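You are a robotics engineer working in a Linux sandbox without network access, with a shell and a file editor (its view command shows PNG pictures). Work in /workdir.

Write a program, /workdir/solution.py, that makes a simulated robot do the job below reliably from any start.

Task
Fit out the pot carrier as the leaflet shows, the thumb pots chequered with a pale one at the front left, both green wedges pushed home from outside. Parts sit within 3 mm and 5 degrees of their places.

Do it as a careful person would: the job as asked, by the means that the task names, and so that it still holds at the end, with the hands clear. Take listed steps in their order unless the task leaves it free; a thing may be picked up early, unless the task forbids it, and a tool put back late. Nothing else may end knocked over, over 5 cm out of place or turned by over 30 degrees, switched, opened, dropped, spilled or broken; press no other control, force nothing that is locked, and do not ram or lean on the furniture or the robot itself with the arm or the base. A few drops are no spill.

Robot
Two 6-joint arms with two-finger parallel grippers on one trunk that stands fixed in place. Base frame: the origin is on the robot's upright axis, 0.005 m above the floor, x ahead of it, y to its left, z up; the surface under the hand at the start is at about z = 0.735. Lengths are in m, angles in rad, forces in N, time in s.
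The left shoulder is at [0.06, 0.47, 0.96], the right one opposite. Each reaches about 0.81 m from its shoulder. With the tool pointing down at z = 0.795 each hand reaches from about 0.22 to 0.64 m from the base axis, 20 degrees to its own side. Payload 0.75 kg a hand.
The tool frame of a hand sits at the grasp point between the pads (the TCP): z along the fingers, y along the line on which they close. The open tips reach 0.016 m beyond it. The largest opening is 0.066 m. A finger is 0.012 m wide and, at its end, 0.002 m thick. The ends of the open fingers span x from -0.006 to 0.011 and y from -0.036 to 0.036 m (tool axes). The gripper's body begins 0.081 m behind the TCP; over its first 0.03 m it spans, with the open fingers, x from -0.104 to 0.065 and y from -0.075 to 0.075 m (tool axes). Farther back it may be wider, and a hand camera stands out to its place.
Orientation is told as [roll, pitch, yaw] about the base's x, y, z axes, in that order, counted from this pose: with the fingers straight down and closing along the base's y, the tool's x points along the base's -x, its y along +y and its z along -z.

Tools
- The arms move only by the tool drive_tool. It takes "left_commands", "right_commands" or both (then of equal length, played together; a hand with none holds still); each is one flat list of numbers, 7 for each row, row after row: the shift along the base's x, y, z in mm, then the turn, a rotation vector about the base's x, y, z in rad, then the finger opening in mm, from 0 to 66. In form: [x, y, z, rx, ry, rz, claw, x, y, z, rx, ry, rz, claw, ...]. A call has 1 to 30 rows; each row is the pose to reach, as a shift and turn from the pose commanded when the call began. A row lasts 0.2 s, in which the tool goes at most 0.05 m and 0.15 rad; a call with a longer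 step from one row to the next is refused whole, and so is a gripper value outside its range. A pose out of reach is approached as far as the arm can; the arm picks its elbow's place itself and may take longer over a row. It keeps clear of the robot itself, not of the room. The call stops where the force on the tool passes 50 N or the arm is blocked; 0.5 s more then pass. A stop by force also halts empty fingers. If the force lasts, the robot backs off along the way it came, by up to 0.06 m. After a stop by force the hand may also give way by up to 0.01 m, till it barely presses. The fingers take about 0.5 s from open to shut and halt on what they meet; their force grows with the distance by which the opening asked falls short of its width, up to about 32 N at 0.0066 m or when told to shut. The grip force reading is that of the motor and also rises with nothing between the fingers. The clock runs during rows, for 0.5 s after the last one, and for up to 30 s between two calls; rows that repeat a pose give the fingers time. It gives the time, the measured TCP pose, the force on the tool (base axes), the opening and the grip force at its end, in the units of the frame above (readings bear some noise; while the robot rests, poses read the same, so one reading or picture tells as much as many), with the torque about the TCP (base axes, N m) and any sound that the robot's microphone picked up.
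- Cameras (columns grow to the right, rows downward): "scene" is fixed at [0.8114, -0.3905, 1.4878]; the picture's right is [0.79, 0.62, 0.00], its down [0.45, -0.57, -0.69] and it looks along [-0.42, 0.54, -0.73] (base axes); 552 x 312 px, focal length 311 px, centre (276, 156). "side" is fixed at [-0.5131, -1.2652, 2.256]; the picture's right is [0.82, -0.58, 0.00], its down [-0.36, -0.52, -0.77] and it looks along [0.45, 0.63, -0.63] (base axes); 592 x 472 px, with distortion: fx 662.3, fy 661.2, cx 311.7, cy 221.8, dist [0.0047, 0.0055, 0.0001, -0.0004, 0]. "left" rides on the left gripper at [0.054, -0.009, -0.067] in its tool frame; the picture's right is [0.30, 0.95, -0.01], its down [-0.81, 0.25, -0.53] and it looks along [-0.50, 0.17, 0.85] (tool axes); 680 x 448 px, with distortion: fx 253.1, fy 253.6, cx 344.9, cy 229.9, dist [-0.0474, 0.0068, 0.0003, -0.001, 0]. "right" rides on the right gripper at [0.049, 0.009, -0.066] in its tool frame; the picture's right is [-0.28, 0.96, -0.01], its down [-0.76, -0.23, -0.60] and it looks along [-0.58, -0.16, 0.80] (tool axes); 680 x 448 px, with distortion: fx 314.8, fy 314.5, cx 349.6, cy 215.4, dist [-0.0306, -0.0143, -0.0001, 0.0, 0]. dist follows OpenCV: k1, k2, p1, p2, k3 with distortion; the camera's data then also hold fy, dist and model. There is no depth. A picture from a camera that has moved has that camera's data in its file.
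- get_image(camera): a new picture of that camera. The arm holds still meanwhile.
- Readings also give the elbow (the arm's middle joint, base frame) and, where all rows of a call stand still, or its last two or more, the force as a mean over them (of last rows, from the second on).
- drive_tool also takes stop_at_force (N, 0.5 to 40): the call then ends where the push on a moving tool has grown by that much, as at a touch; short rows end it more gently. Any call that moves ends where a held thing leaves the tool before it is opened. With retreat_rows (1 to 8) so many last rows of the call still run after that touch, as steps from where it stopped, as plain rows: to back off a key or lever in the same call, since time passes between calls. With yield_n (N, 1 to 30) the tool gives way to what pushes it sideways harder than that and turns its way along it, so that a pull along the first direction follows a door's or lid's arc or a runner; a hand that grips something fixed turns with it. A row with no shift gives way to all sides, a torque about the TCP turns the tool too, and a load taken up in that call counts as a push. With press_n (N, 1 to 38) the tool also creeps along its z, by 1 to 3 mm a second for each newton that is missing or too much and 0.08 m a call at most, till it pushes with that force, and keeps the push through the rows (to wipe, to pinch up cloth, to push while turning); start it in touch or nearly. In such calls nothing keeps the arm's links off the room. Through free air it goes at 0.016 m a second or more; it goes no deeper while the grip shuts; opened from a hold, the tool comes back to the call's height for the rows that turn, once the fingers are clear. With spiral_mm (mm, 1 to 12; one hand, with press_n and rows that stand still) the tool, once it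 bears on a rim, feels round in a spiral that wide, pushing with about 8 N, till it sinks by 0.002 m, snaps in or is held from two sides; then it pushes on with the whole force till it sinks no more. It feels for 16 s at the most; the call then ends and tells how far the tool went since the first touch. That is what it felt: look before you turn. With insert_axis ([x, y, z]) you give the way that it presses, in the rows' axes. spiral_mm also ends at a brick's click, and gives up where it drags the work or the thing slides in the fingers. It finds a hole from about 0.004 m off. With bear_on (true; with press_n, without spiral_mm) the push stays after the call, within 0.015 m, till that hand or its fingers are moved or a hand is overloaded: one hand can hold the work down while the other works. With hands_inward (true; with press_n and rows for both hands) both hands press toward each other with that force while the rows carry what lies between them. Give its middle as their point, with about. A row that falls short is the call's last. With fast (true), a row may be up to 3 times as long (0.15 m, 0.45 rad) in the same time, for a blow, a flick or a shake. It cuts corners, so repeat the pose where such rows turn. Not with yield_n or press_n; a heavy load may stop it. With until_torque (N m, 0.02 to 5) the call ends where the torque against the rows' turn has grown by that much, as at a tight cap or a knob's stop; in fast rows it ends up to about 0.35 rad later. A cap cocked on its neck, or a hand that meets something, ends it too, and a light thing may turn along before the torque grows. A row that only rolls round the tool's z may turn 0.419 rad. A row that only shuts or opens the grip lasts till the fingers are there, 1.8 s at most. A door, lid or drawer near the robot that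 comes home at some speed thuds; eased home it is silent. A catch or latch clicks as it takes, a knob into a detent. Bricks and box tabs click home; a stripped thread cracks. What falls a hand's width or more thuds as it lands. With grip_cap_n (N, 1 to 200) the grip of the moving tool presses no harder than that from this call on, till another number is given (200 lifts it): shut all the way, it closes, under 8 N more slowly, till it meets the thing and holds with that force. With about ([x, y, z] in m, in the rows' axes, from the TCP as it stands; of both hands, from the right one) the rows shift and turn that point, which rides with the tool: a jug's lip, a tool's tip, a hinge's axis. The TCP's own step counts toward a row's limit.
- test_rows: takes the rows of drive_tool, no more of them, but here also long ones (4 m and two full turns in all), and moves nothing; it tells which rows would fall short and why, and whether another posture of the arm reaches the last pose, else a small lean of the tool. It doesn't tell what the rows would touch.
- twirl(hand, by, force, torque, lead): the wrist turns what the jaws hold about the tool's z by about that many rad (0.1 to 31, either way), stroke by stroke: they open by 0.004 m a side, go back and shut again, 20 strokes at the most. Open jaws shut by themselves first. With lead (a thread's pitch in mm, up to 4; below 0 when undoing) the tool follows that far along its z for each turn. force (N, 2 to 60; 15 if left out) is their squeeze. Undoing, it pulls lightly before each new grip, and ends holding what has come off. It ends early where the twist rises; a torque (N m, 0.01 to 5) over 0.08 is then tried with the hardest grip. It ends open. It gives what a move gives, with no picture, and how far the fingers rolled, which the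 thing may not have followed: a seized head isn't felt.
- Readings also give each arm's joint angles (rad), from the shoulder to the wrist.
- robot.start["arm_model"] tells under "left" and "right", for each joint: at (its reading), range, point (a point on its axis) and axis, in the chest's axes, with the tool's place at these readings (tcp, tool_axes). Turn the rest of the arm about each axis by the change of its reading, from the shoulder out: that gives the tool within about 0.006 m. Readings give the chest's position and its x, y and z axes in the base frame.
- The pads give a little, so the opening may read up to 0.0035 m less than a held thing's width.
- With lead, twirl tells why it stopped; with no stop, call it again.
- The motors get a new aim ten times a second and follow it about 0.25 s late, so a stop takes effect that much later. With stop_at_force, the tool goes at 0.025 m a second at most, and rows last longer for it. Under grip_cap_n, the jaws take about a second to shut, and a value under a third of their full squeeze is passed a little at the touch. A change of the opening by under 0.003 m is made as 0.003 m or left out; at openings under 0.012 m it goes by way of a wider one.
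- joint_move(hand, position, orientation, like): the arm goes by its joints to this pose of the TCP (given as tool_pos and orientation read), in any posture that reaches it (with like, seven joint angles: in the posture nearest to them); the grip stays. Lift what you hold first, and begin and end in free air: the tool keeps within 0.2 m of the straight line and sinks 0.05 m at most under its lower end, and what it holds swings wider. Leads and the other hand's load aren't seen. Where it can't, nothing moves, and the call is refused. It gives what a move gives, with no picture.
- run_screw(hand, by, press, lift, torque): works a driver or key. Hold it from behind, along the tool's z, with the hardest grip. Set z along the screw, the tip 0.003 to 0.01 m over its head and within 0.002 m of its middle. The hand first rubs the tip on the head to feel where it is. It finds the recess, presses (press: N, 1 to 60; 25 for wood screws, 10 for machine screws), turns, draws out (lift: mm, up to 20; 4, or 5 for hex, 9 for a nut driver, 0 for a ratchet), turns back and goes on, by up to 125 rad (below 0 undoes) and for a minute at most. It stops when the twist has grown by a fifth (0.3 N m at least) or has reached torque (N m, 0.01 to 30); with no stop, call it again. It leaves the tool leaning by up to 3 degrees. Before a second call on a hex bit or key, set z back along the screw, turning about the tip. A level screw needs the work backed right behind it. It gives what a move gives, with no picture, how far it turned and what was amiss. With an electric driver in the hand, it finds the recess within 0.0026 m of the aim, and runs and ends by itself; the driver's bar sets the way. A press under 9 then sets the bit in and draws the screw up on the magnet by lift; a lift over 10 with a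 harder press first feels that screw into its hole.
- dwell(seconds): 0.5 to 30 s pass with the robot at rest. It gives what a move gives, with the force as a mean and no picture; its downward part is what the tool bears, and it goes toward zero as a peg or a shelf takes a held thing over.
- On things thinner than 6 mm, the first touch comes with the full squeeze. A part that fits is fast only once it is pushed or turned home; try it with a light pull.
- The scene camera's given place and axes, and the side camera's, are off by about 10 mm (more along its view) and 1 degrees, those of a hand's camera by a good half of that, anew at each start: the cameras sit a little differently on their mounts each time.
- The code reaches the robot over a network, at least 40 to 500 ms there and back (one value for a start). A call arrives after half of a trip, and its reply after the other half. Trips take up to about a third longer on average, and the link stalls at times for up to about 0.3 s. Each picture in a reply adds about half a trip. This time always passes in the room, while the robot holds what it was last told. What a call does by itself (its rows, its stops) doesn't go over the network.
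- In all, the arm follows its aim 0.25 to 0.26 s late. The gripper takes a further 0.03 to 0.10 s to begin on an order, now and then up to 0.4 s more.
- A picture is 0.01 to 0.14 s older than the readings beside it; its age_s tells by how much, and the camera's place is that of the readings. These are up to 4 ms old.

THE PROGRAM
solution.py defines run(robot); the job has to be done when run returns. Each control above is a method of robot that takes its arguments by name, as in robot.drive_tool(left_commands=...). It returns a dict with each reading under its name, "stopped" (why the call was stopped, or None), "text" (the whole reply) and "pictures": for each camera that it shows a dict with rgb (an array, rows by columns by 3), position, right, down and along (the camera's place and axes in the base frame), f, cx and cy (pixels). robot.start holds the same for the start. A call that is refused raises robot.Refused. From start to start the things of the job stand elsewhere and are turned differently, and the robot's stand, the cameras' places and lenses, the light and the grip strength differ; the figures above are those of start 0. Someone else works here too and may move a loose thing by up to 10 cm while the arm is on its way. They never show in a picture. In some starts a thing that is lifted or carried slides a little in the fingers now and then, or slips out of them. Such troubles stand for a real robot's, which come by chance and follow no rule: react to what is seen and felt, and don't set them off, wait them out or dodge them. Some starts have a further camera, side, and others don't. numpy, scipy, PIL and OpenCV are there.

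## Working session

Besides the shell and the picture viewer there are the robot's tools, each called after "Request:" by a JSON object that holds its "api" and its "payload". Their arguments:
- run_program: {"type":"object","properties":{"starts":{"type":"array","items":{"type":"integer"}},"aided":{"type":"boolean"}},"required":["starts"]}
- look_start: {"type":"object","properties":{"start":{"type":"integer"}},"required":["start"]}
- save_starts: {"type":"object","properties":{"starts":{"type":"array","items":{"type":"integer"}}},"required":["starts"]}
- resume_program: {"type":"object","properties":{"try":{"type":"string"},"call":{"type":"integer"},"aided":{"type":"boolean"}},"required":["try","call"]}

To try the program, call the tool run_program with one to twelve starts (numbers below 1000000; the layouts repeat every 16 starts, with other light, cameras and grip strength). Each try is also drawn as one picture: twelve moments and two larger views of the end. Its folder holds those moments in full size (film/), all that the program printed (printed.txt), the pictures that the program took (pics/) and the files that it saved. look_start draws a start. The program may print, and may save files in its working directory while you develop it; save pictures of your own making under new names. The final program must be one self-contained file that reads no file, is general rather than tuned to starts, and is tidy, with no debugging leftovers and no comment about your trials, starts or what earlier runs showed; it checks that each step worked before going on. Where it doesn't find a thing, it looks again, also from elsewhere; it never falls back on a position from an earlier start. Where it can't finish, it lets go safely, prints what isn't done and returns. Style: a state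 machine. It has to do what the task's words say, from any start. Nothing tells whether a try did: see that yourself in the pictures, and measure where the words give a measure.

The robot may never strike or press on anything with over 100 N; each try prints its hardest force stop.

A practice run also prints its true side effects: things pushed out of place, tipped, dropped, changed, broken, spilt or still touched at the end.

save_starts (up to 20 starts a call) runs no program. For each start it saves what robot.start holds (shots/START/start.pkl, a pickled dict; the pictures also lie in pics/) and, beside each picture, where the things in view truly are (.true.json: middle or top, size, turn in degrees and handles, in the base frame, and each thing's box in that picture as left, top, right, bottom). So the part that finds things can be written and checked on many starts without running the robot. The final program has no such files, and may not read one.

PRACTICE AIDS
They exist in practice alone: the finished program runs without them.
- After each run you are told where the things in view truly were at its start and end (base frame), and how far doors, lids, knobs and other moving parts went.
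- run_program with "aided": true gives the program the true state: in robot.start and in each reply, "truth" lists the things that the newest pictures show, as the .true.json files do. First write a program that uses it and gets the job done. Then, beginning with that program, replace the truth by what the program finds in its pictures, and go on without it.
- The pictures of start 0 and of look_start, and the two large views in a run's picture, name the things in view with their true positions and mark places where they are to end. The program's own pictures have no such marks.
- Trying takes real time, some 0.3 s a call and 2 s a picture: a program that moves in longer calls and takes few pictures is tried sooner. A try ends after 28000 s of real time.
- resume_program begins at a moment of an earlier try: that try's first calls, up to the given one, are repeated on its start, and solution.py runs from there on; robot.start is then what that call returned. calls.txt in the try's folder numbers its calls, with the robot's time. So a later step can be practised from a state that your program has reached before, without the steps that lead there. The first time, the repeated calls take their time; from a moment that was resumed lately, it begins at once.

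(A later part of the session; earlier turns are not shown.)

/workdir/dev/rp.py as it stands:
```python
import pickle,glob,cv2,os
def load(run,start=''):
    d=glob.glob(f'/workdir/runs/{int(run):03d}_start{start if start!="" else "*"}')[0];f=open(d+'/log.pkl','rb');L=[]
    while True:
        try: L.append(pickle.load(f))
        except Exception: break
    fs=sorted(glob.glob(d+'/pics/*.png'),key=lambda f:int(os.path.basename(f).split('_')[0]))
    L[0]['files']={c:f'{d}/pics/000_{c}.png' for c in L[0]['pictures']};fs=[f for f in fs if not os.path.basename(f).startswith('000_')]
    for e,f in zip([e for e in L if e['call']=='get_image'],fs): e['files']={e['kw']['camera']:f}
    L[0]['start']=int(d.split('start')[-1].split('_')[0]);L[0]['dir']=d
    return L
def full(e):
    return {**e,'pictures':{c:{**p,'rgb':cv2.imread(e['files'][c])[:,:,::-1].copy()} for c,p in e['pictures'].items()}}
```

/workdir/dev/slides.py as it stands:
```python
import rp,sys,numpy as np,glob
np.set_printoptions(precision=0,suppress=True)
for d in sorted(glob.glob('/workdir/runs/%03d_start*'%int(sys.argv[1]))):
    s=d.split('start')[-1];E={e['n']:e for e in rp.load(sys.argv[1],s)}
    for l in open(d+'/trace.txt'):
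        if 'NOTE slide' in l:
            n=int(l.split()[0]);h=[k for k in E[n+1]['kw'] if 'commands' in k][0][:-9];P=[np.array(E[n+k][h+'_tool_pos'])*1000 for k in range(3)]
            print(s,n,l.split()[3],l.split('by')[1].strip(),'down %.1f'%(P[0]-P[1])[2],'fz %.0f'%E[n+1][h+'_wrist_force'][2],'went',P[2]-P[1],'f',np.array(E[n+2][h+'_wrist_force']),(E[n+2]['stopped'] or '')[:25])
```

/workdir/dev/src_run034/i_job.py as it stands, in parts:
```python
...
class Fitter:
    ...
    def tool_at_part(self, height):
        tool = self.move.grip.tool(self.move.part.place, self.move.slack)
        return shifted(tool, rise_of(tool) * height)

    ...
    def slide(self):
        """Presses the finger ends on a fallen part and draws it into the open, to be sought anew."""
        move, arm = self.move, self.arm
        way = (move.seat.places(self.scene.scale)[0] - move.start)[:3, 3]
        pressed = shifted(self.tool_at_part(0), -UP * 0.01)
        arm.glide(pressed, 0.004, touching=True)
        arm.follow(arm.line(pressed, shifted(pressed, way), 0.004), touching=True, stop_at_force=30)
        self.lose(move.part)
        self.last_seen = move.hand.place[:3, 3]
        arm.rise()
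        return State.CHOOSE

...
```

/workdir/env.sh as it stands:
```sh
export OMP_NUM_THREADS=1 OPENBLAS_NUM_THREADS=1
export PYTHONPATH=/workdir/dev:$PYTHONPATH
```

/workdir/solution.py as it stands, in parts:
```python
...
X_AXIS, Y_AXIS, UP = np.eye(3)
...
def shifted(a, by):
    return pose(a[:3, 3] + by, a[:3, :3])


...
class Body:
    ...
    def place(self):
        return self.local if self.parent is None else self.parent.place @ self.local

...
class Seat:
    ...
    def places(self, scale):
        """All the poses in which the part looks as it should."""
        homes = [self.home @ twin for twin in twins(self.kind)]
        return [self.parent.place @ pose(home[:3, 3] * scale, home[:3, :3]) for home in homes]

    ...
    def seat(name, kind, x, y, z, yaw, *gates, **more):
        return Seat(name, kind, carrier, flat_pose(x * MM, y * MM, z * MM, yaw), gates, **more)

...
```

```bash
cd /workdir && . env.sh && (cd dev && python3 slides.py 34); sed -n 345,372p runs/034_start142/trace.txt | cut -c1-170; cat dev/mont.py
```

```text
140 53 long [ 39. -46.] down 3.1 fz 15 went [ 34. -45. -10.] f [-5.  1.  1.] 
140 472 sign [150.  -0.] down 5.2 fz 10 went [113.   4. -10.] f [-4. -1.  2.] 
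140 691 pot [ 59. -10.] down 12.3 fz 1 went [ 57. -12.  -2.] f [-3. -4.  0.] 
141 128 short [-30.  -0.] down 3.5 fz 11 went [-26.   1.   1.] f [6. 0. 1.] 
141 418 pot [-56. -21.] down 3.9 fz 7 went [-56. -22.  -2.] f [ 3.  6. -3.] 
142 79 long [-15.   3.] down 5.1 fz 17 went [-15.   1.  -1.] f [ 3. -2.  0.] 
142 99 long [-13.   7.] down 6.2 fz 13 went [-10.   4.  -0.] f [ 3. -4.  4.] 
142 124 long [14.  5.] down 3.3 fz 17 went [12. -0. -1.] f [-7. -2. 13.] 
142 148 long [-15.   3.] down 4.8 fz 16 went [-12.   1.  -0.] f [ 3. -2.  1.] 
142 306 short [-10. -12.] down 2.0 fz 8 went [-8. -8.  0.] f [ 8. -0.  1.] 
143 153 short [-10.  11.] down 4.5 fz 26 went [-4.  5.  0.] f [ 3. -4. 11.] 
143 401 sign [ -8. -13.] down 1.0 fz 32 went [ 1. -8. -0.] f [-0.  7. 26.] 
143 419 sign [  3. -15.] down 2.1 fz 28 went [  7. -12.   0.] f [-5.  8. 25.] 
143 585 pot [-59.  10.] down 6.1 fz 6 went [-59.  10.  -3.] f [ 3.  7. -2.] 
145 53 long [  8. -13.] down 4.7 fz 14 went [ 9. -3.  0.] f [-9.  3. 10.] 
145 244 short [ 3. 15.] down 1.9 fz 9 went [ 1. -0. -0.] f [-0. -3.  6.] 
145 279 short [-5. 30.] down 3.0 fz 6 went [-3. 29. -2.] f [10. -2. -3.] 
145 297 short [59. 10.] down 3.4 fz 12 went [56.  0.  0.] f [-14.   0.   9.] 
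145 323 short [  5. -29.] down 1.5 fz 10 went [ 9. -5.  0.] f [-12.   6.  10.] 
145 345 short [-23. -19.] down 2.9 fz 7 went [-22. -20.  -1.] f [10. -2. -3.] 
145 365 short [-10. -28.] down 3.0 fz 6 went [-12. -30.  -3.] f [ 8. -2. -3.] 
145 387 short [-23. -19.] down 4.4 fz 13 went [-19. -13.   0.] f [10.  0.  0.] 
145 476 short [-30.   5.] down 3.6 fz 10 went [-28.   2.  -3.] f [ 8.  1. -3.] 
145 498 short [-26.  15.] down 2.8 fz 10 went [-22.  11.  -1.] f [ 8.  1. -2.] 
145 522 short [-30.   0.] down 3.5 fz 12 went [-25.  -1.  -0.] f [8. 1. 0.] 
145 837 pot [-64.  77.] down 3.9 fz 10 went [-62.  73.   1.] f [7. 0. 0.] 
147 51 long [ 15. -26.] down 3.5 fz 18 went [ 19. -19.   0.] f [-5.  3. 16.] 
147 195 short [  7. -13.] down 3.3 fz 20 went [12. -5.  0.] f [-6.  3. 18.] 
147 491 sign [59. 10.] down 0.9 fz 40 went [55.  2. -0.] f [-13.  -2.  35.] 
147 511 sign [-15.  26.] down 0.6 fz 34 went [-6. 17. -0.] f [ 4. -5. 14.] 
147 531 sign [-10. -12.] down 0.8 fz 42 went [-0. -3.  0.] f [ 3.  6. 20.] 
147 675 pot [-10. -11.] down 4.8 fz 10 went [-8. -6.  3.] f [3. 5. 3.] 
524   look l st99/288 si94/359 tool[-1.0 -1.1 -1.7 | -0.1 -0.3 -0.1]
525 LIFT cpu 908
527   look l si92/245 [353.9 112.5 36.4 | 0.4 0.9 -7.1] in[2.2 -0.1 0.9 | -0.0 0.8 -0.0] gap 2.7
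528 NOTE drop sign [0.264 0.481 0.874]
530 TROUBLE dropped
530 RECOVER cpu 908
531 TROUBLE the sign is not in the fingers
531 RECOVER cpu 908
531 CHOOSE cpu 908
531 SEARCH cpu 908
533   look l 
536   look l 
538   look l 
540   look l 
540 NOTE fallen sign [0.219 0.306 0.765]
540 CHOOSE cpu 911
540 PICK sign -> table left at [0.215 0.306 0.793] x -7 tilt 140 slack 0 open 0 cpu 914
542   look l  tool[84.5 0.3 -133.2 | -1.4 -1.1 -1.0]
544   look l si!34/233 tool[15.7 12.0 -97.2 | -2.8 -1.8 107.0]
546   look l si!33/222 tool[32.4 -44.3 -93.4 | -36.6 22.8 138.2]
546 TROUBLE the sign is no longer where it was
546 RECOVER cpu 914
547 CHOOSE cpu 914
547 SEARCH cpu 914
549   look l 
551   look l 
553   look l 
556   look l 
import sys,glob,cv2,numpy as np
fs=sorted(glob.glob('/workdir/runs/%03d_start%s/pics/*.png'%(int(sys.argv[1]),sys.argv[2])),key=lambda f:int(f.split('/')[-1].split('_')[0]))
z=float(sys.argv[4]);c=int(sys.argv[5]);ims=[]
for k in sys.argv[3].split(','):
    im=cv2.resize(cv2.imread(fs[int(k)]),None,fx=z,fy=z);cv2.putText(im,k,(3,15),0,.5,(0,255,255));ims.append(im)
while len(ims)%c: ims.append(ims[0]*0)
cv2.imwrite('/workdir/v/a.png',np.vstack([np.hstack(ims[i:i+c]) for i in range(0,len(ims),c)]))
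```

```bash
cd /workdir && cat src/e_search.py
```

```text
# ---------------------------------------------------------------- finding parts on the table

STUFF = {"carrier": "wood", "handle": "wood", "wedge": "green"}
PERIODS = {"pot": np.pi / 2, "wedge": 2 * np.pi}
SLATS = ("long divider", "short divider", "sign")
TOPPLED = {"pot": (np.pi / 2 - POT_TAPER, np.pi), **{kind: (np.pi / 2,) for kind in SLATS}}
AT_REST = {kind: doubt((2.5, 2.5, 3), (2, 1.5, 3)) if kind in SLATS
           else doubt((2.5, 2.5, 0.3), (0.3, 0.3, 4)) for kind in SOLIDS}


def covered(picture, shapes):
    """Which pixels these shapes, given in the camera's axes, cover."""
    mask = np.zeros(picture.size[::-1], np.uint8)
    for shape in shapes:
        for piece in shape.solid.pieces:
            points = apply(shape.place, piece * shape.scale)
            points = np.linspace(points[:, None], points, 5).reshape(-1, 3)
            points = points[points[:, 2] > 0.3 * np.linalg.norm(points, axis=1)]
            if len(points) > 2:
                outline = cv2.convexHull(np.round(picture.project(points)).astype(np.int32))
                cv2.fillConvexPoly(mask, outline, 1)
    return cv2.dilate(mask, np.ones((5, 5))) > 0


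class Search:
    """Looks through pictures for a kind of part, at every spot and turn on the table."""

    def __init__(self, scene, pictures, kind, rest, blur):
        self.scene, self.pictures, self.kind, self.blur = scene, pictures, kind, blur
        self.solid, self.cell = SOLIDS[kind], 1.3 * blur * MM
        corners = self.solid.corners @ rest.T * scene.scale
        middle = (corners.min(0) + corners.max(0)) / 2
        self.lying = pose((-middle[0], -middle[1], -corners[:, 2].min()), rest)
        self.radius = np.linalg.norm((corners - middle)[:, :2], axis=1).max()
        self.breadth = np.ptp(corners[:, :2], axis=0).min()
        self._choose_edges()

    def _choose_edges(self):
        """Takes points on the edges that show from most sides, and points just within."""
        solid = self.solid
        eyes = [rot_z(a) @ (0.2, 0, 0.35) for a in np.arange(8) * np.pi / 4 + 0.3]
        lifted = solid.points + solid.outward * 0.1 * MM
        shown = np.mean([solid.hit(eye, lifted) > 1 for eye in apply(inv(self.lying), eyes)], 0)
        chosen = np.flatnonzero((shown > 0.6) & ~solid.hollow)
        ways = np.abs(solid.along[chosen]).argmax(1)
        chosen = chosen[np.argsort(solid.rank[chosen] * np.bincount(ways)[ways] ** 0.3)[:240]]
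        chosen = np.random.default_rng(0).permutation(chosen)[:60]
        points = solid.points[chosen] * self.scene.scale
        self.points = apply(self.lying, points)
        self.ahead = apply(self.lying, points + solid.along[chosen] * MM)
        self.within = apply(self.lying, points - solid.outward[chosen] * 2.7 * MM)[:24]

    def _filled(self, spots, height):
        """Whether the pictures leave room for the part's colour at this height over each spot."""
        points = np.dstack([spots, np.full(spots.shape[:2], self.scene.table_z + height)])
        votes = np.zeros(spots.shape[:2])
        for picture in self.pictures:
            pixels = picture.pixels(points)
            stuff = cv2.dilate(picture.stuff[STUFF.get(self.kind, "any")], np.ones((5, 5)))
            vote = np.where(picture.explained, 0, stuff / 85 - 2).astype(np.float32)
            near = np.linalg.norm(points - picture.camera[:3, 3], axis=2) < 0.6
            votes += picture.sample(vote, pixels) * picture.inside(pixels) * near
        on_table = self.scene.ground.in_the_open(spots, 0.025 + self.breadth / 2)
        return np.where(on_table, np.sign(np.round(votes)), -1)

    def _roomy_places(self, period):
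        """Rows of x, y and turn at which the part would lie within its colour."""
        spots = np.stack(np.mgrid[0.15:0.85:self.cell, -0.42:0.72:self.cell], -1)
        levels, level_of = np.unique(np.round(self.within[:, 2] / 0.006), return_inverse=True)
        rim = int(self.radius / self.cell) + 2
        filled = np.array([np.pad(self._filled(spots, self.within[level_of == k, 2].mean()), rim)
                           for k in range(len(levels))], np.int8)
        rows, columns = spots.shape[:2]
        places, fills = [], []
        for yaw in np.arange(0, period, min(1.2 * self.cell / self.radius, 0.14)):
            cells = np.round((self.within @ rot_z(yaw).T)[:, :2] / self.cell).astype(int) + rim
            fill = sum(filled[k, i:i + rows, j:j + columns] for k, (i, j) in zip(level_of, cells))
            roomy = fill > 0.55 * len(cells)
            places.append(np.c_[spots[roomy], np.full(roomy.sum(), yaw)])
            fills.append(fill[roomy])
        return np.concatenate(places)[np.argsort(-np.concatenate(fills), kind="stable")[:150000]]

    def _edge_scores(self, places, count):
        turns = Rotation.from_rotvec(places[:, 2:] * UP).as_matrix().transpose(0, 2, 1)
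        feet = np.c_[places[:, :2], np.full(len(places), self.scene.table_z)]
        total, weight = np.zeros(len(places)), np.zeros(len(places))
        for picture in self.pictures:
            near = (picture.inside(picture.pixels(feet), -20)
                    & (np.linalg.norm(feet - picture.camera[:3, 3], axis=1) < 0.55))
            axes = (turns[near] @ picture.camera[:3, :3]).astype(np.float32)
            origins = apply(inv(picture.camera), feet[near]).astype(np.float32)[:, None]
            pixels, ahead = (picture.project(p[:count].astype(np.float32) @ axes + origins)
                             for p in (self.points, self.ahead))
            column, row = np.clip(pixels + 0.5, 0, picture.size - 1).astype(int).transpose(2, 0, 1)
            shown = picture.inside(pixels) & ~picture.explained[row, column]
            bins = bin_of((ahead - pixels)[..., ::-1] * (-1, 1))
            total[near] += (picture.edge_maps(self.blur / 2)[bins, row, column] * shown).sum(1)
            weight[near] += shown.sum(1)
        return total / 255 / (weight + 0.6 * count)

    def best(self, number, period):
        """The likeliest poses: no two of them alike, and no more than three at one spot."""
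        places = self._roomy_places(period)
        for count, kept in ((16, 6000), (60, 2000)):
            if len(places):
                scores = np.concatenate([self._edge_scores(places[k:k + 5000], count)
                                         for k in range(0, len(places), 5000)])
                places = places[np.argsort(-scores)[:min(kept, (scores > 0.1).sum())]]
        found = np.zeros((0, 3))
        while len(places) and len(found) < number:
            found = np.r_[found, places[:1]]
            apart = np.linalg.norm((places - found[-1])[:, :2], axis=1)
            turned = self.radius * np.abs(wrap(places[:, 2] - found[-1, 2], period))
            crowded = (np.linalg.norm((found - found[-1])[:, :2], axis=1) < 0.02).sum() > 2
            places = places[apart > 0.02 if crowded else apart + turned > 5 * self.cell]
        return [flat_pose(x, y, self.scene.table_z, yaw) @ self.lying for x, y, yaw in found]


def explain(scene, picture, but=()):
    picture.explained = covered(picture, [shape for shape, _ in scene.screens(picture, but)])


def find_carrier(scene, pictures):
    """Finds the carrier picture by picture, as the arms' errors aren't known yet."""
    spread, found = with_scale(doubt((8, 8, 10), 2.3), 0.02), []
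    on_holder = SOLIDS["carrier"].points[:, 1] < -68 * MM
    front = np.zeros(3)
    for picture in pictures:
        explain(scene, picture)
        for place in Search(scene, [picture], "carrier", np.eye(3), 6).best(3, np.pi):
            fit = scene.edge_fit(picture, "carrier", place).solve(spread)
            if fit.share > 0.72 and fit.count > 250:
                place = nudged(place, fit.step[:6])
                found.append((fit.share, picture, place))
                for way in (place, place @ HALF_TURN):
                    holder = scene.edge_fit(picture, "carrier", way, usable=on_holder)
                    front -= way[:3, 1] * holder.count * (holder.solve(SETTLING).share - 0.5)
                break
    if not found:
        return None
    found.sort(key=lambda f: -f[0])
    place = found[0][2] @ (HALF_TURN if found[0][2][:3, 1] @ front > 0 else np.eye(4))
    carrier = scene.add("carrier", flat_pose(*place[:2, 3], scene.table_z, yaw_of(place)),
                        doubt((25, 25, 0.05), (0.02, 0.02, 5)))
    surest = [picture for _, picture, _ in found]
    for picture in surest + [p for p in pictures if p not in surest]:
        scene.recall(picture)
        picture.hand.calibrations += bool(scene.see([picture], carrier, least=0.7))
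    return carrier


def fullest_views(scene, pictures, kind, place, but=()):
    """Unsolved fits to the three pictures that would show the most of a supposed part."""
    near = sorted(pictures, key=lambda p: np.linalg.norm((p.camera - place)[:3, 3]))
    fits = [scene.edge_fit(p, kind, place, but) for p in near
            if p.inside(p.pixels(place[:3, 3]), -60)]
    return sorted(fits, key=lambda fit: -fit.count)[:3]


def support(scene, pictures, kind, place, but=()):
    """The share of a supposed part's edges that the three best pictures of it show."""
    spread = with_scale(in_own_axes(doubt((2, 2, 1.5), (0.7, 0.7, 2)), place), 0.003)
    fits = [fit.solve(spread) for fit in fullest_views(scene, pictures, kind, place, but)]
    return mean_of(fits, lambda fit: fit.share, 12)


def fitted_askew(scene, pictures, kind, place):
    """The pose near this one that the pictures show, for a part that may lie on something."""
    to_middle = adjoint(pose(SOLIDS[kind].middle))
    spread = to_middle @ in_own_axes(doubt((4, 4, 4), (6, 6, 5)), place) @ to_middle.T
    for picture in [fit.picture for fit in fullest_views(scene, pictures, kind, place)]:
        fit = scene.edge_fit(picture, kind, place).solve(with_scale(spread, 0.002))
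        if fit.share > 0.6:
            place = nudged(place, fit.step[:6])
            spread = doubt(1, 0.3) + 4 * np.linalg.inv(fit.information + fit.stiffness)[:6, :6]
    return place


def lettering(views, place):
    """How many times brighter than its face the words on the upper half of a supposed sign are."""
    def level(picture, low, high, percent):
        band = np.stack(np.mgrid[-20:21, :1, low:high], -1).reshape(-1, 3) * MM
        return np.percentile(picture.sample(picture.level, picture.pixels(apply(place, band))), percent)

    return np.mean([level(p, 26, 46, 90) / (1 + max(level(p, 14, 20, 90), level(p, 26, 46, 25)))
                    for p in views] or [0])


def lettering_up(scene, pictures, place):
    """The pose of a supposed sign, turned so that its lettering is at its top; None without any."""
    views = [fit.picture for fit in fullest_views(scene, pictures, "sign", place)]
    middle = pose(SOLIDS["sign"].middle * scene.scale)
    turned = [place @ middle @ pose(rot=rot_y(k * np.pi / 2)) @ inv(middle) for k in range(4)]
    place = fitted_askew(scene, pictures, "sign", max(turned, key=lambda way: lettering(views, way)))
    return place if lettering(views, place) > 1.25 else None


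def fallen_places(scene, pictures, kind):
    """The likeliest poses of a part that was dropped or knocked over."""
    slopes = (0, 9 * DEG) if SOLIDS[kind].radius > 0.05 else (0,)
    rests = [rot_y(slope) @ rot_x(roll) for slope in slopes for roll in (0, *TOPPLED.get(kind, ()))]
    places = [fitted_askew(scene, pictures, kind, place) for rest in rests
              for place in Search(scene, pictures, kind, rest, 3).best(10, 2 * np.pi)]
    if kind == "sign":
        places = [lettering_up(scene, pictures, place) for place in places]
    return [place for place in places if place is not None]


def refind_carrier(scene, pictures, carrier):
    """Finds the carrier after it was moved, with all that it holds; whether it showed."""
    load = [body for body in scene.bodies if carrier in (body, body.parent)]
    for picture in pictures:
        scene.recall(picture)
        explain(scene, picture, load)
    best, most = None, 0.62
    for place in Search(scene, pictures, "carrier", np.eye(3), 3).best(8, np.pi):
        place = place @ (HALF_TURN if place[:3, 0] @ carrier.place[:3, 0] < 0 else np.eye(4))
        with scene.supposing(carrier, place):
            share = support(scene, pictures, "carrier", place, [carrier])
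        if share > most:
            best, most = place, share
    if best is None:
        return False
    scene.put(carrier, scene.table, best, doubt((3, 3, 0.05), (0.02, 0.02, 2)))
    for picture in pictures:
        scene.recall(picture)
        scene.see([picture], carrier, least=0.62)
    return True


def is_vacant(scene, kind, place):
    shape = Shape(SOLIDS[kind], place, scene.scale)
    core = apply(place, (shape.solid.points - shape.solid.outward * 2.4 * MM)[::7] * scene.scale)
    others = scene.shapes(scene.of_kind("stand") if kind == "sign" else ())
    return (all(np.mean(other.solid.depth(other.own(core)) > 0) < 0.1 for other in others)
            and all(np.linalg.norm(scene.shape(twin).middle - shape.middle) > 0.016
                    for twin in scene.of_kind(kind)))


def find_parts(scene, pictures, kind, number, least, fallen=False):
    """Adds up to that many parts of a kind that show this least share of edges; returns them."""
    for picture in pictures:
        scene.recall(picture)
        explain(scene, picture)
    if fallen:
        places = fallen_places(scene, pictures, kind)
    else:
        search = Search(scene, pictures, kind, np.eye(3), 2.4)
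        places = search.best(14 + 3 * number, PERIODS.get(kind, np.pi))
    if kind == "pot":
        places += [place @ QUARTER_TURN for place in places]
    shares = [support(scene, pictures, kind, place) for place in places]
    found, spread = [], doubt(2, 2.5) if fallen else AT_REST[kind]
    for k in np.argsort(shares)[::-1]:
        if shares[k] > least and len(found) < number and is_vacant(scene, kind, places[k]):
            found.append(scene.add(kind, places[k], in_own_axes(spread, places[k])))
            found[-1].askew = fallen
    for picture in pictures:
        scene.recall(picture)
        for body in found:
            if scene.see([picture], body, least=0.65) and kind == "pot":
                scene.study_pot(picture, body)
    return found
```

```bash
cd /workdir && cat src/f_arms.py; grep -n "NOTE" runs/034_start145/trace.txt | cut -c1-120 | sed -n 4,32p
```

```text
# ---------------------------------------------------------------- moving the arms

OPEN = 0.066
OVER_ALL = 0.18
SWING = np.array([0.007, 0, 0.008, 0.008, 0, 0.012])
MOST_LAG = np.array([0.04, 0.075, 0.13, 0.2, 0.14, 0.2])


class Trouble(Exception):
    """A step didn't work out."""


class Arm:
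    """Drives one hand. Poses are true ones, unless they are called readings or aims."""

    def __init__(self, robot, scene, hand):
        self.robot, self.scene, self.hand, self.chain = robot, scene, hand, hand.chain
        self.aim, self.claw, self.lag, self.fell_short = hand.read, OPEN, np.zeros(6), False
        self.rest = pose(self.chain.shoulder * (1, 0.85, 1) + (0.24, 0, 0.08), DOWN)

    def send(self, aims, **options):
        """Plays the aims row by row; False if the arm was stopped."""
        while aims:
            aims = self.rows_through(aims)
            batch, aims = aims[:30], aims[30:]
            rows = [[*(aim[:3, 3] - self.aim[:3, 3]) / MM,
                     *rot_log(aim[:3, :3] @ self.aim[:3, :3].T), self.claw / MM] for aim in batch]
            options[self.hand.name + "_commands"] = np.ravel(rows).tolist()
            reply = self.robot.drive_tool(**options)
            self.take_readings(reply)
            self.fell_short = reply["stopped"] or "out of reach" in reply["text"]
            self.aim = self.hand.read if self.fell_short else batch[-1]
            if self.bend_elbow_back(reply) or reply["stopped"]:
                return False
        return True

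    def take_readings(self, reply):
        for name, hand in self.scene.hands.items():
            hand.gap = reply[name + "_finger_gap"]
            self.scene.set_reading(hand, read_pose(reply, name))

    def bend_elbow_back(self, reply):
        """Brings the elbow to its proper side if it has sunk past straight; whether it had."""
        name = self.hand.name
        angles = np.array(reply[name + "_joint angles"])
        if angles[3] > UPPER_BEND:
            return False
        goal = self.chain.drawn_in(shifted(self.hand.read, UP * 0.03), 0.58)
        self.take_readings(self.robot.joint_move(
            hand=name, position=goal[:3, 3].tolist(), orientation=reply[name + "_orientation"],
            like=(angles + (0, -0.35, 0, 0.7, 0, -0.35, 0)).tolist()))
        self.aim = goal
        return True

    def rows_through(self, aims):
        """The aims, with more put between them where a step is too long for one row."""
        rows = []
        for a, b in zip([self.aim] + aims, aims):
            way = offset(a, b)
            count = int(max(np.linalg.norm(way[:3]) / 0.048, np.linalg.norm(way[3:]) / 0.145)) + 1
            rows += [between(a, b, (k + 1) / count) for k in range(count)]
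        return rows

    def play(self, q):
        """How far each joint's aim must lead it before friction lets it move."""
        reach = np.hypot(*(self.chain.tool(q)[:2, 3] - self.chain.shoulder[:2]))
        return np.array([2.3, 1 + 27 * reach, 4, 1.2, 2, 2]) / 1000

    def aim_for(self, q, push):
        return self.chain.drawn_in(self.chain.tool(q + self.lag + self.play(q) * push), 0.603)

    def learn_lag(self, wanted, gain):
        if not self.fell_short:
            self.lag = np.clip(self.lag + gain * (wanted - self.hand.q), -MOST_LAG, MOST_LAG)

    def follow(self, readings, touching=False, **options):
        """Goes through the readings, with each joint's aim led by its play and its lag."""
        path = np.array([self.hand.q] + [self.chain.joints(r) for r in readings])
        steps = np.diff(path, axis=0)
        pushes = np.clip(np.r_[steps[:1], steps] / 0.002, -1, 1)
        aims = [self.aim_for(q, push) for q, push in zip(path, pushes)]
        if not self.send(aims, **options):
            return False
        if not touching:
            self.learn_lag(path[-1], 0.8 if np.abs(steps).sum() > 0.3 else 0.4)
        return True

    def glide(self, goal, step=0.012, **options):
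        """Goes straight to a pose."""
        return self.follow(self.line(self.hand.place, goal, step) or [self.hand.read], **options)

    def hop(self, goal, way):
        """Backs off along a way and comes onto a pose, each joint from the same side as ever.

        Friction then leaves much the same error each time, which the lag makes up for. Joints that
        a descent would leave at rest are swung.
        """
        hand, shares, swung = self.hand, np.array([1, 1, 1, 1, 1, 0.77, 0.54, 0.23, 0]), way[2] > 0.5
        back = way * 0.013 if swung else way * 0.01 + UP * 0.002
        path = np.array([self.chain.joints(hand.reading_for(shifted(goal, back * share)))
                         for share in shares])
        push = np.clip((path[-1] - path[0]) / 0.002, -1, 1) * ((0, 1, 1, 0, 1, 0) if swung else 1)
        path[2:] += np.outer(shares[2:], SWING * swung)
        self.send_all([self.aim_for(q, push if k > 3 else -push) for k, q in enumerate(path)])
        miss = np.linalg.norm((goal - hand.place)[:3, 3])
        self.learn_lag(path[-1], np.interp(miss / MM, (1.5, 4), (0.35, 0.9)))

    def dip(self, depth, way):
        """Goes straight on after a hop; a swung waist is eased so that friction holds it."""
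        arm = self.hand.read[:3, 3] - self.chain.shoulder
        ease = np.cross(UP, arm) * 0.6 * self.play(self.hand.q)[0] * way[2]
        self.send_all([shifted(self.aim, ease - way * depth * share) for share in (0.6, 1)])

    def send_all(self, aims):
        if not self.send(aims):
            raise Trouble(f"the {self.hand.name} arm was stopped")

    def shapes(self, tool):
        held = self.scene.held_by(self.hand)
        load = [self.scene.shape(held, tool @ held.local)] if held else []
        return self.chain.shapes(tool, max(self.hand.gap, self.claw)) + load

    def _way_to(self, goal):
        """Readings along the lowest way that is free: up, across by the joints, and down."""
        scene, hand, chain = self.scene, self.hand, self.chain
        things, arm = scene.shapes([scene.held_by(hand)]), scene.other_hand(hand).shapes()
        ends = [hand.place, goal]

        def room(tool):
            shapes = self.shapes(tool)
            return min(room_for(scene, shapes, things, 0.03), clearance(shapes, arm, 0.045) / 1.5)

        def wanted(tool):
            ways = [np.linalg.norm((tool - end)[:2, 3]) + 0.1 * np.linalg.norm(offset(tool, end)[3:])
                    for end in ends]
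            return min(0.03, *(0.7 * r + 0.3 * way for r, way in zip(rooms, ways)))

        rooms = [room(end) for end in ends]
        far = np.linalg.norm((goal - hand.place)[:2, 3]) > 0.07
        least = max(self.above(end)[2, 3] for end in ends) if far else min(goal[2, 3], hand.place[2, 3])
        pulls = [(self.rest - end)[:3, 3] * (0.4, 0.4, 0) for end in ends]
        heights = least + np.array([0, 0.03, 0.06, 0.11, 0.17, 0.24])
        for care, drawn, height in itertools.product((1, 0.5), np.ndindex(2, 2), heights):
            tops = [shifted(end, UP * max(0, height - end[2, 3]) + pull * share)
                    for end, pull, share in zip(ends, pulls, drawn)]
            a, b = (chain.joints(chain.within_reach(hand.reading_for(top), 0.595)) for top in tops)
            count = int(np.abs((b - a) * (2, 2, 2, 1, 1, 1)).max() / 0.12) + 1
            way = (self.line(ends[0], tops[0], 0.03)
                   + [chain.tool(q) for q in np.linspace(a, b, count + 1)[1:]]
                   + self.line(tops[1], ends[1], 0.03))
            if all(room(tool) >= care * wanted(tool) - 0.002 for tool in map(hand.true_pose, way)):
                return way
        return None

    def line(self, start, goal, step):
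        way = offset(start, goal)
        count = int(np.ceil((np.linalg.norm(way[:3]) + 0.15 * np.linalg.norm(way[3:])) / step - 1e-6))
        return [self.chain.within_reach(self.hand.reading_for(between(start, goal, (k + 1) / count)))
                for k in range(count)]

    def travel(self, goal):
        """Goes through free air; False if no way is free."""
        way = self._way_to(goal)
        if way and not self.follow(way):
            raise Trouble(f"the {self.hand.name} arm was stopped on its way")
        return way is not None

    def reach(self, goal):
        if not self.travel(goal):
            raise Trouble(f"the {self.hand.name} arm has no free way")

    def above(self, tool):
        """The pose over this one at which the hand and its load are higher than any part."""
        lowest = min(shape.corners()[:, 2].min() for shape in self.shapes(tool))
        lift = max(0, self.scene.table_z + OVER_ALL - lowest)
        return self.chain.within_reach(shifted(tool, UP * lift), 0.585)

    def rise(self):
        top = self.above(self.hand.place)
        if top[2, 3] > self.hand.place[2, 3] + 0.015:
            self.glide(top, 0.03)

    def go_above(self, goal):
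        self.reach(self.above(goal))

    def park(self):
        """Goes to rest; False if no way is free."""
        return np.linalg.norm(offset(self.hand.place, self.rest)) < 0.1 or self.travel(self.rest)

    def open_aloft(self, opening):
        """Has the fingers go to this opening during the next move, once they are in free air."""
        if opening > self.claw:
            self.rise()
        self.claw = opening

    def set_claw(self, opening):
        self.claw = opening
        self.send([self.aim] * 4)

    def snap(self):
        name = self.hand.name
        return self.scene.take_in(self.hand, self.robot.get_image(camera=name)["pictures"][name])
48:64 NOTE fallen long divider [0.549 0.41  0.755]
82:122 NOTE aside
136:220 NOTE drop short divider [0.664 0.354 0.821]
147:231 NOTE fallen short divider [0.67  0.368 0.737]
148:231 NOTE fallen short divider [0.672 0.494 0.738]
158:244 NOTE slide short divider [0.67  0.368 0.737] by [ 3. 15.]
166:255 NOTE fallen short divider [0.671 0.494 0.739]
167:255 NOTE fallen short divider [0.672 0.367 0.739]
187:279 NOTE slide short divider [0.673 0.367 0.738] by [-5. 30.]
195:290 NOTE fallen short divider [0.671 0.494 0.739]
196:290 NOTE fallen short divider [0.674 0.371 0.74 ]
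204:297 NOTE slide short divider [0.674 0.371 0.74 ] by [59. 10.]
212:308 NOTE fallen short divider [0.671 0.494 0.739]
213:308 NOTE fallen short divider [0.731 0.37  0.739]
226:323 NOTE slide short divider [0.731 0.37  0.739] by [  5. -29.]
234:334 NOTE fallen short divider [0.671 0.494 0.739]
235:334 NOTE fallen short divider [0.743 0.364 0.739]
245:345 NOTE slide short divider [0.743 0.364 0.739] by [-23. -19.]
253:356 NOTE fallen short divider [0.671 0.494 0.739]
254:356 NOTE fallen short divider [0.743 0.362 0.739]
262:365 NOTE slide short divider [0.743 0.362 0.739] by [-10. -28.]
270:376 NOTE fallen short divider [0.671 0.494 0.739]
271:376 NOTE fallen short divider [0.74  0.354 0.74 ]
280:387 NOTE slide short divider [0.671 0.494 0.739] by [-23. -19.]
288:398 NOTE fallen short divider [0.74  0.354 0.74 ]
289:398 NOTE fallen short divider [0.659 0.485 0.739]
311:432 NOTE aside
321:443 NOTE skip middle short divider
332:456 NOTE drop short divider [0.664 0.494 0.84 ]
```

```bash
cd /workdir && . env.sh && ls runs/031_start208 && python3 - <<'EOF'
p='src/i_job.py'
s=open(p).read()
old='''        """Presses the finger ends on a fallen part and draws it into the open, to be sought anew."""
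        move, arm = self.move, self.arm
        way = (move.seat.places(self.scene.scale)[0] - move.start)[:3, 3]
        pressed = shifted(self.tool_at_part(0), -UP * 0.01)
'''
new='''        """Presses the finger ends on a fallen part and draws it into the open, to be sought anew.

        The arm is softer the farther out it is, so its aim lies deeper there.
        """
        move, arm = self.move, self.arm
        way = (move.seat.places(self.scene.scale)[0] - move.start)[:3, 3]
        reach = np.hypot(*(move.hand.place[:2, 3] - arm.chain.shoulder[:2]))
        pressed = shifted(self.tool_at_part(0), -UP * 0.028 * reach)
'''
assert old in s
open(p,'w').write(s.replace(old,new))
EOF
python3 dev/build.py && python3 dev/build.py final && awk 'length>105 {print FILENAME": "FNR": "length}' solution.py; python3 -c "import solution"; cat dev/score.py
```

```text
calls.txt
film
film.png
pics
printed.txt
solution.py
# score.py run : last truth of each thing in an aided run, in the carrier's frame (mm, deg)
import sys,glob,rp,numpy as np,pickle
def score(T,da=0,dx=0,dy=0,ds=0):
    tot=0
    g=lambda n:[t for t in T if n in t['name']]
    C=g('pot carrier')[0];P=np.array([t['centre'] for t in g('thumb pot')])*1000
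    a=np.radians(C['yaw']+da);R=np.array([[np.cos(a),-np.sin(a),0],[np.sin(a),np.cos(a),0],[0,0,1]])
    s=(g('handle')[0]['centre'][2]-g('long divider')[0]['centre'][2])*1000/(130.7-22.55)+ds
    o=np.array((dx,dy,0))+np.array(C['centre'])*1000-R@(0,-4.75*s,78.25*s);out=[];cheq=True
    homes={'long divider':[(0,0,22.55)],'short divider':[(x,0,22.55) for x in(-62,0,62)],'sign':[(0,-70.25,35.7)],'handle':[(0,0,130.7)],'wedge':[(x,0,141) for x in(-133.5,133.5)],
      'pale':[((c-1.5)*62,-31 if c%2==0 else 31,41.6) for c in range(4)],'dark':[((c-1.5)*62,31 if c%2==0 else -31,41.6) for c in range(4)]}
    for n,H in homes.items():
        d=[min(np.linalg.norm((np.array(t['centre'])*1000-o)@R-np.array(h)*s) for h in H) for t in g(n)]
        y=[max(abs((t['yaw']-C['yaw']+90*(n!='short divider'))%180-90),min(t.get('tilt',0),180-t.get('tilt',0))) for t in g(n)]
        tot+=np.sum(np.square(d));out.append('%s %.1f/%.0f'%(n[:2],max(d),max(y)))
    return tot,' '.join(out)
import itertools
def best(T): return min(score(T,*v) for v in itertools.product((-.45,-.2,0,.2,.45),(-.4,0,.4),(-.4,0,.4),(-.007,0,.007)))[1]
if __name__=='__main__':
  for d in sorted(glob.glob(f'/workdir/runs/{int(sys.argv[1]):03d}_*')):
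    s=d.split('start')[1];L=rp.load(sys.argv[1],s)
    T=next(e['truth'] for e in L[::-1] if len(e.get('truth',[]))>=16)
    print(s,best(T))
```

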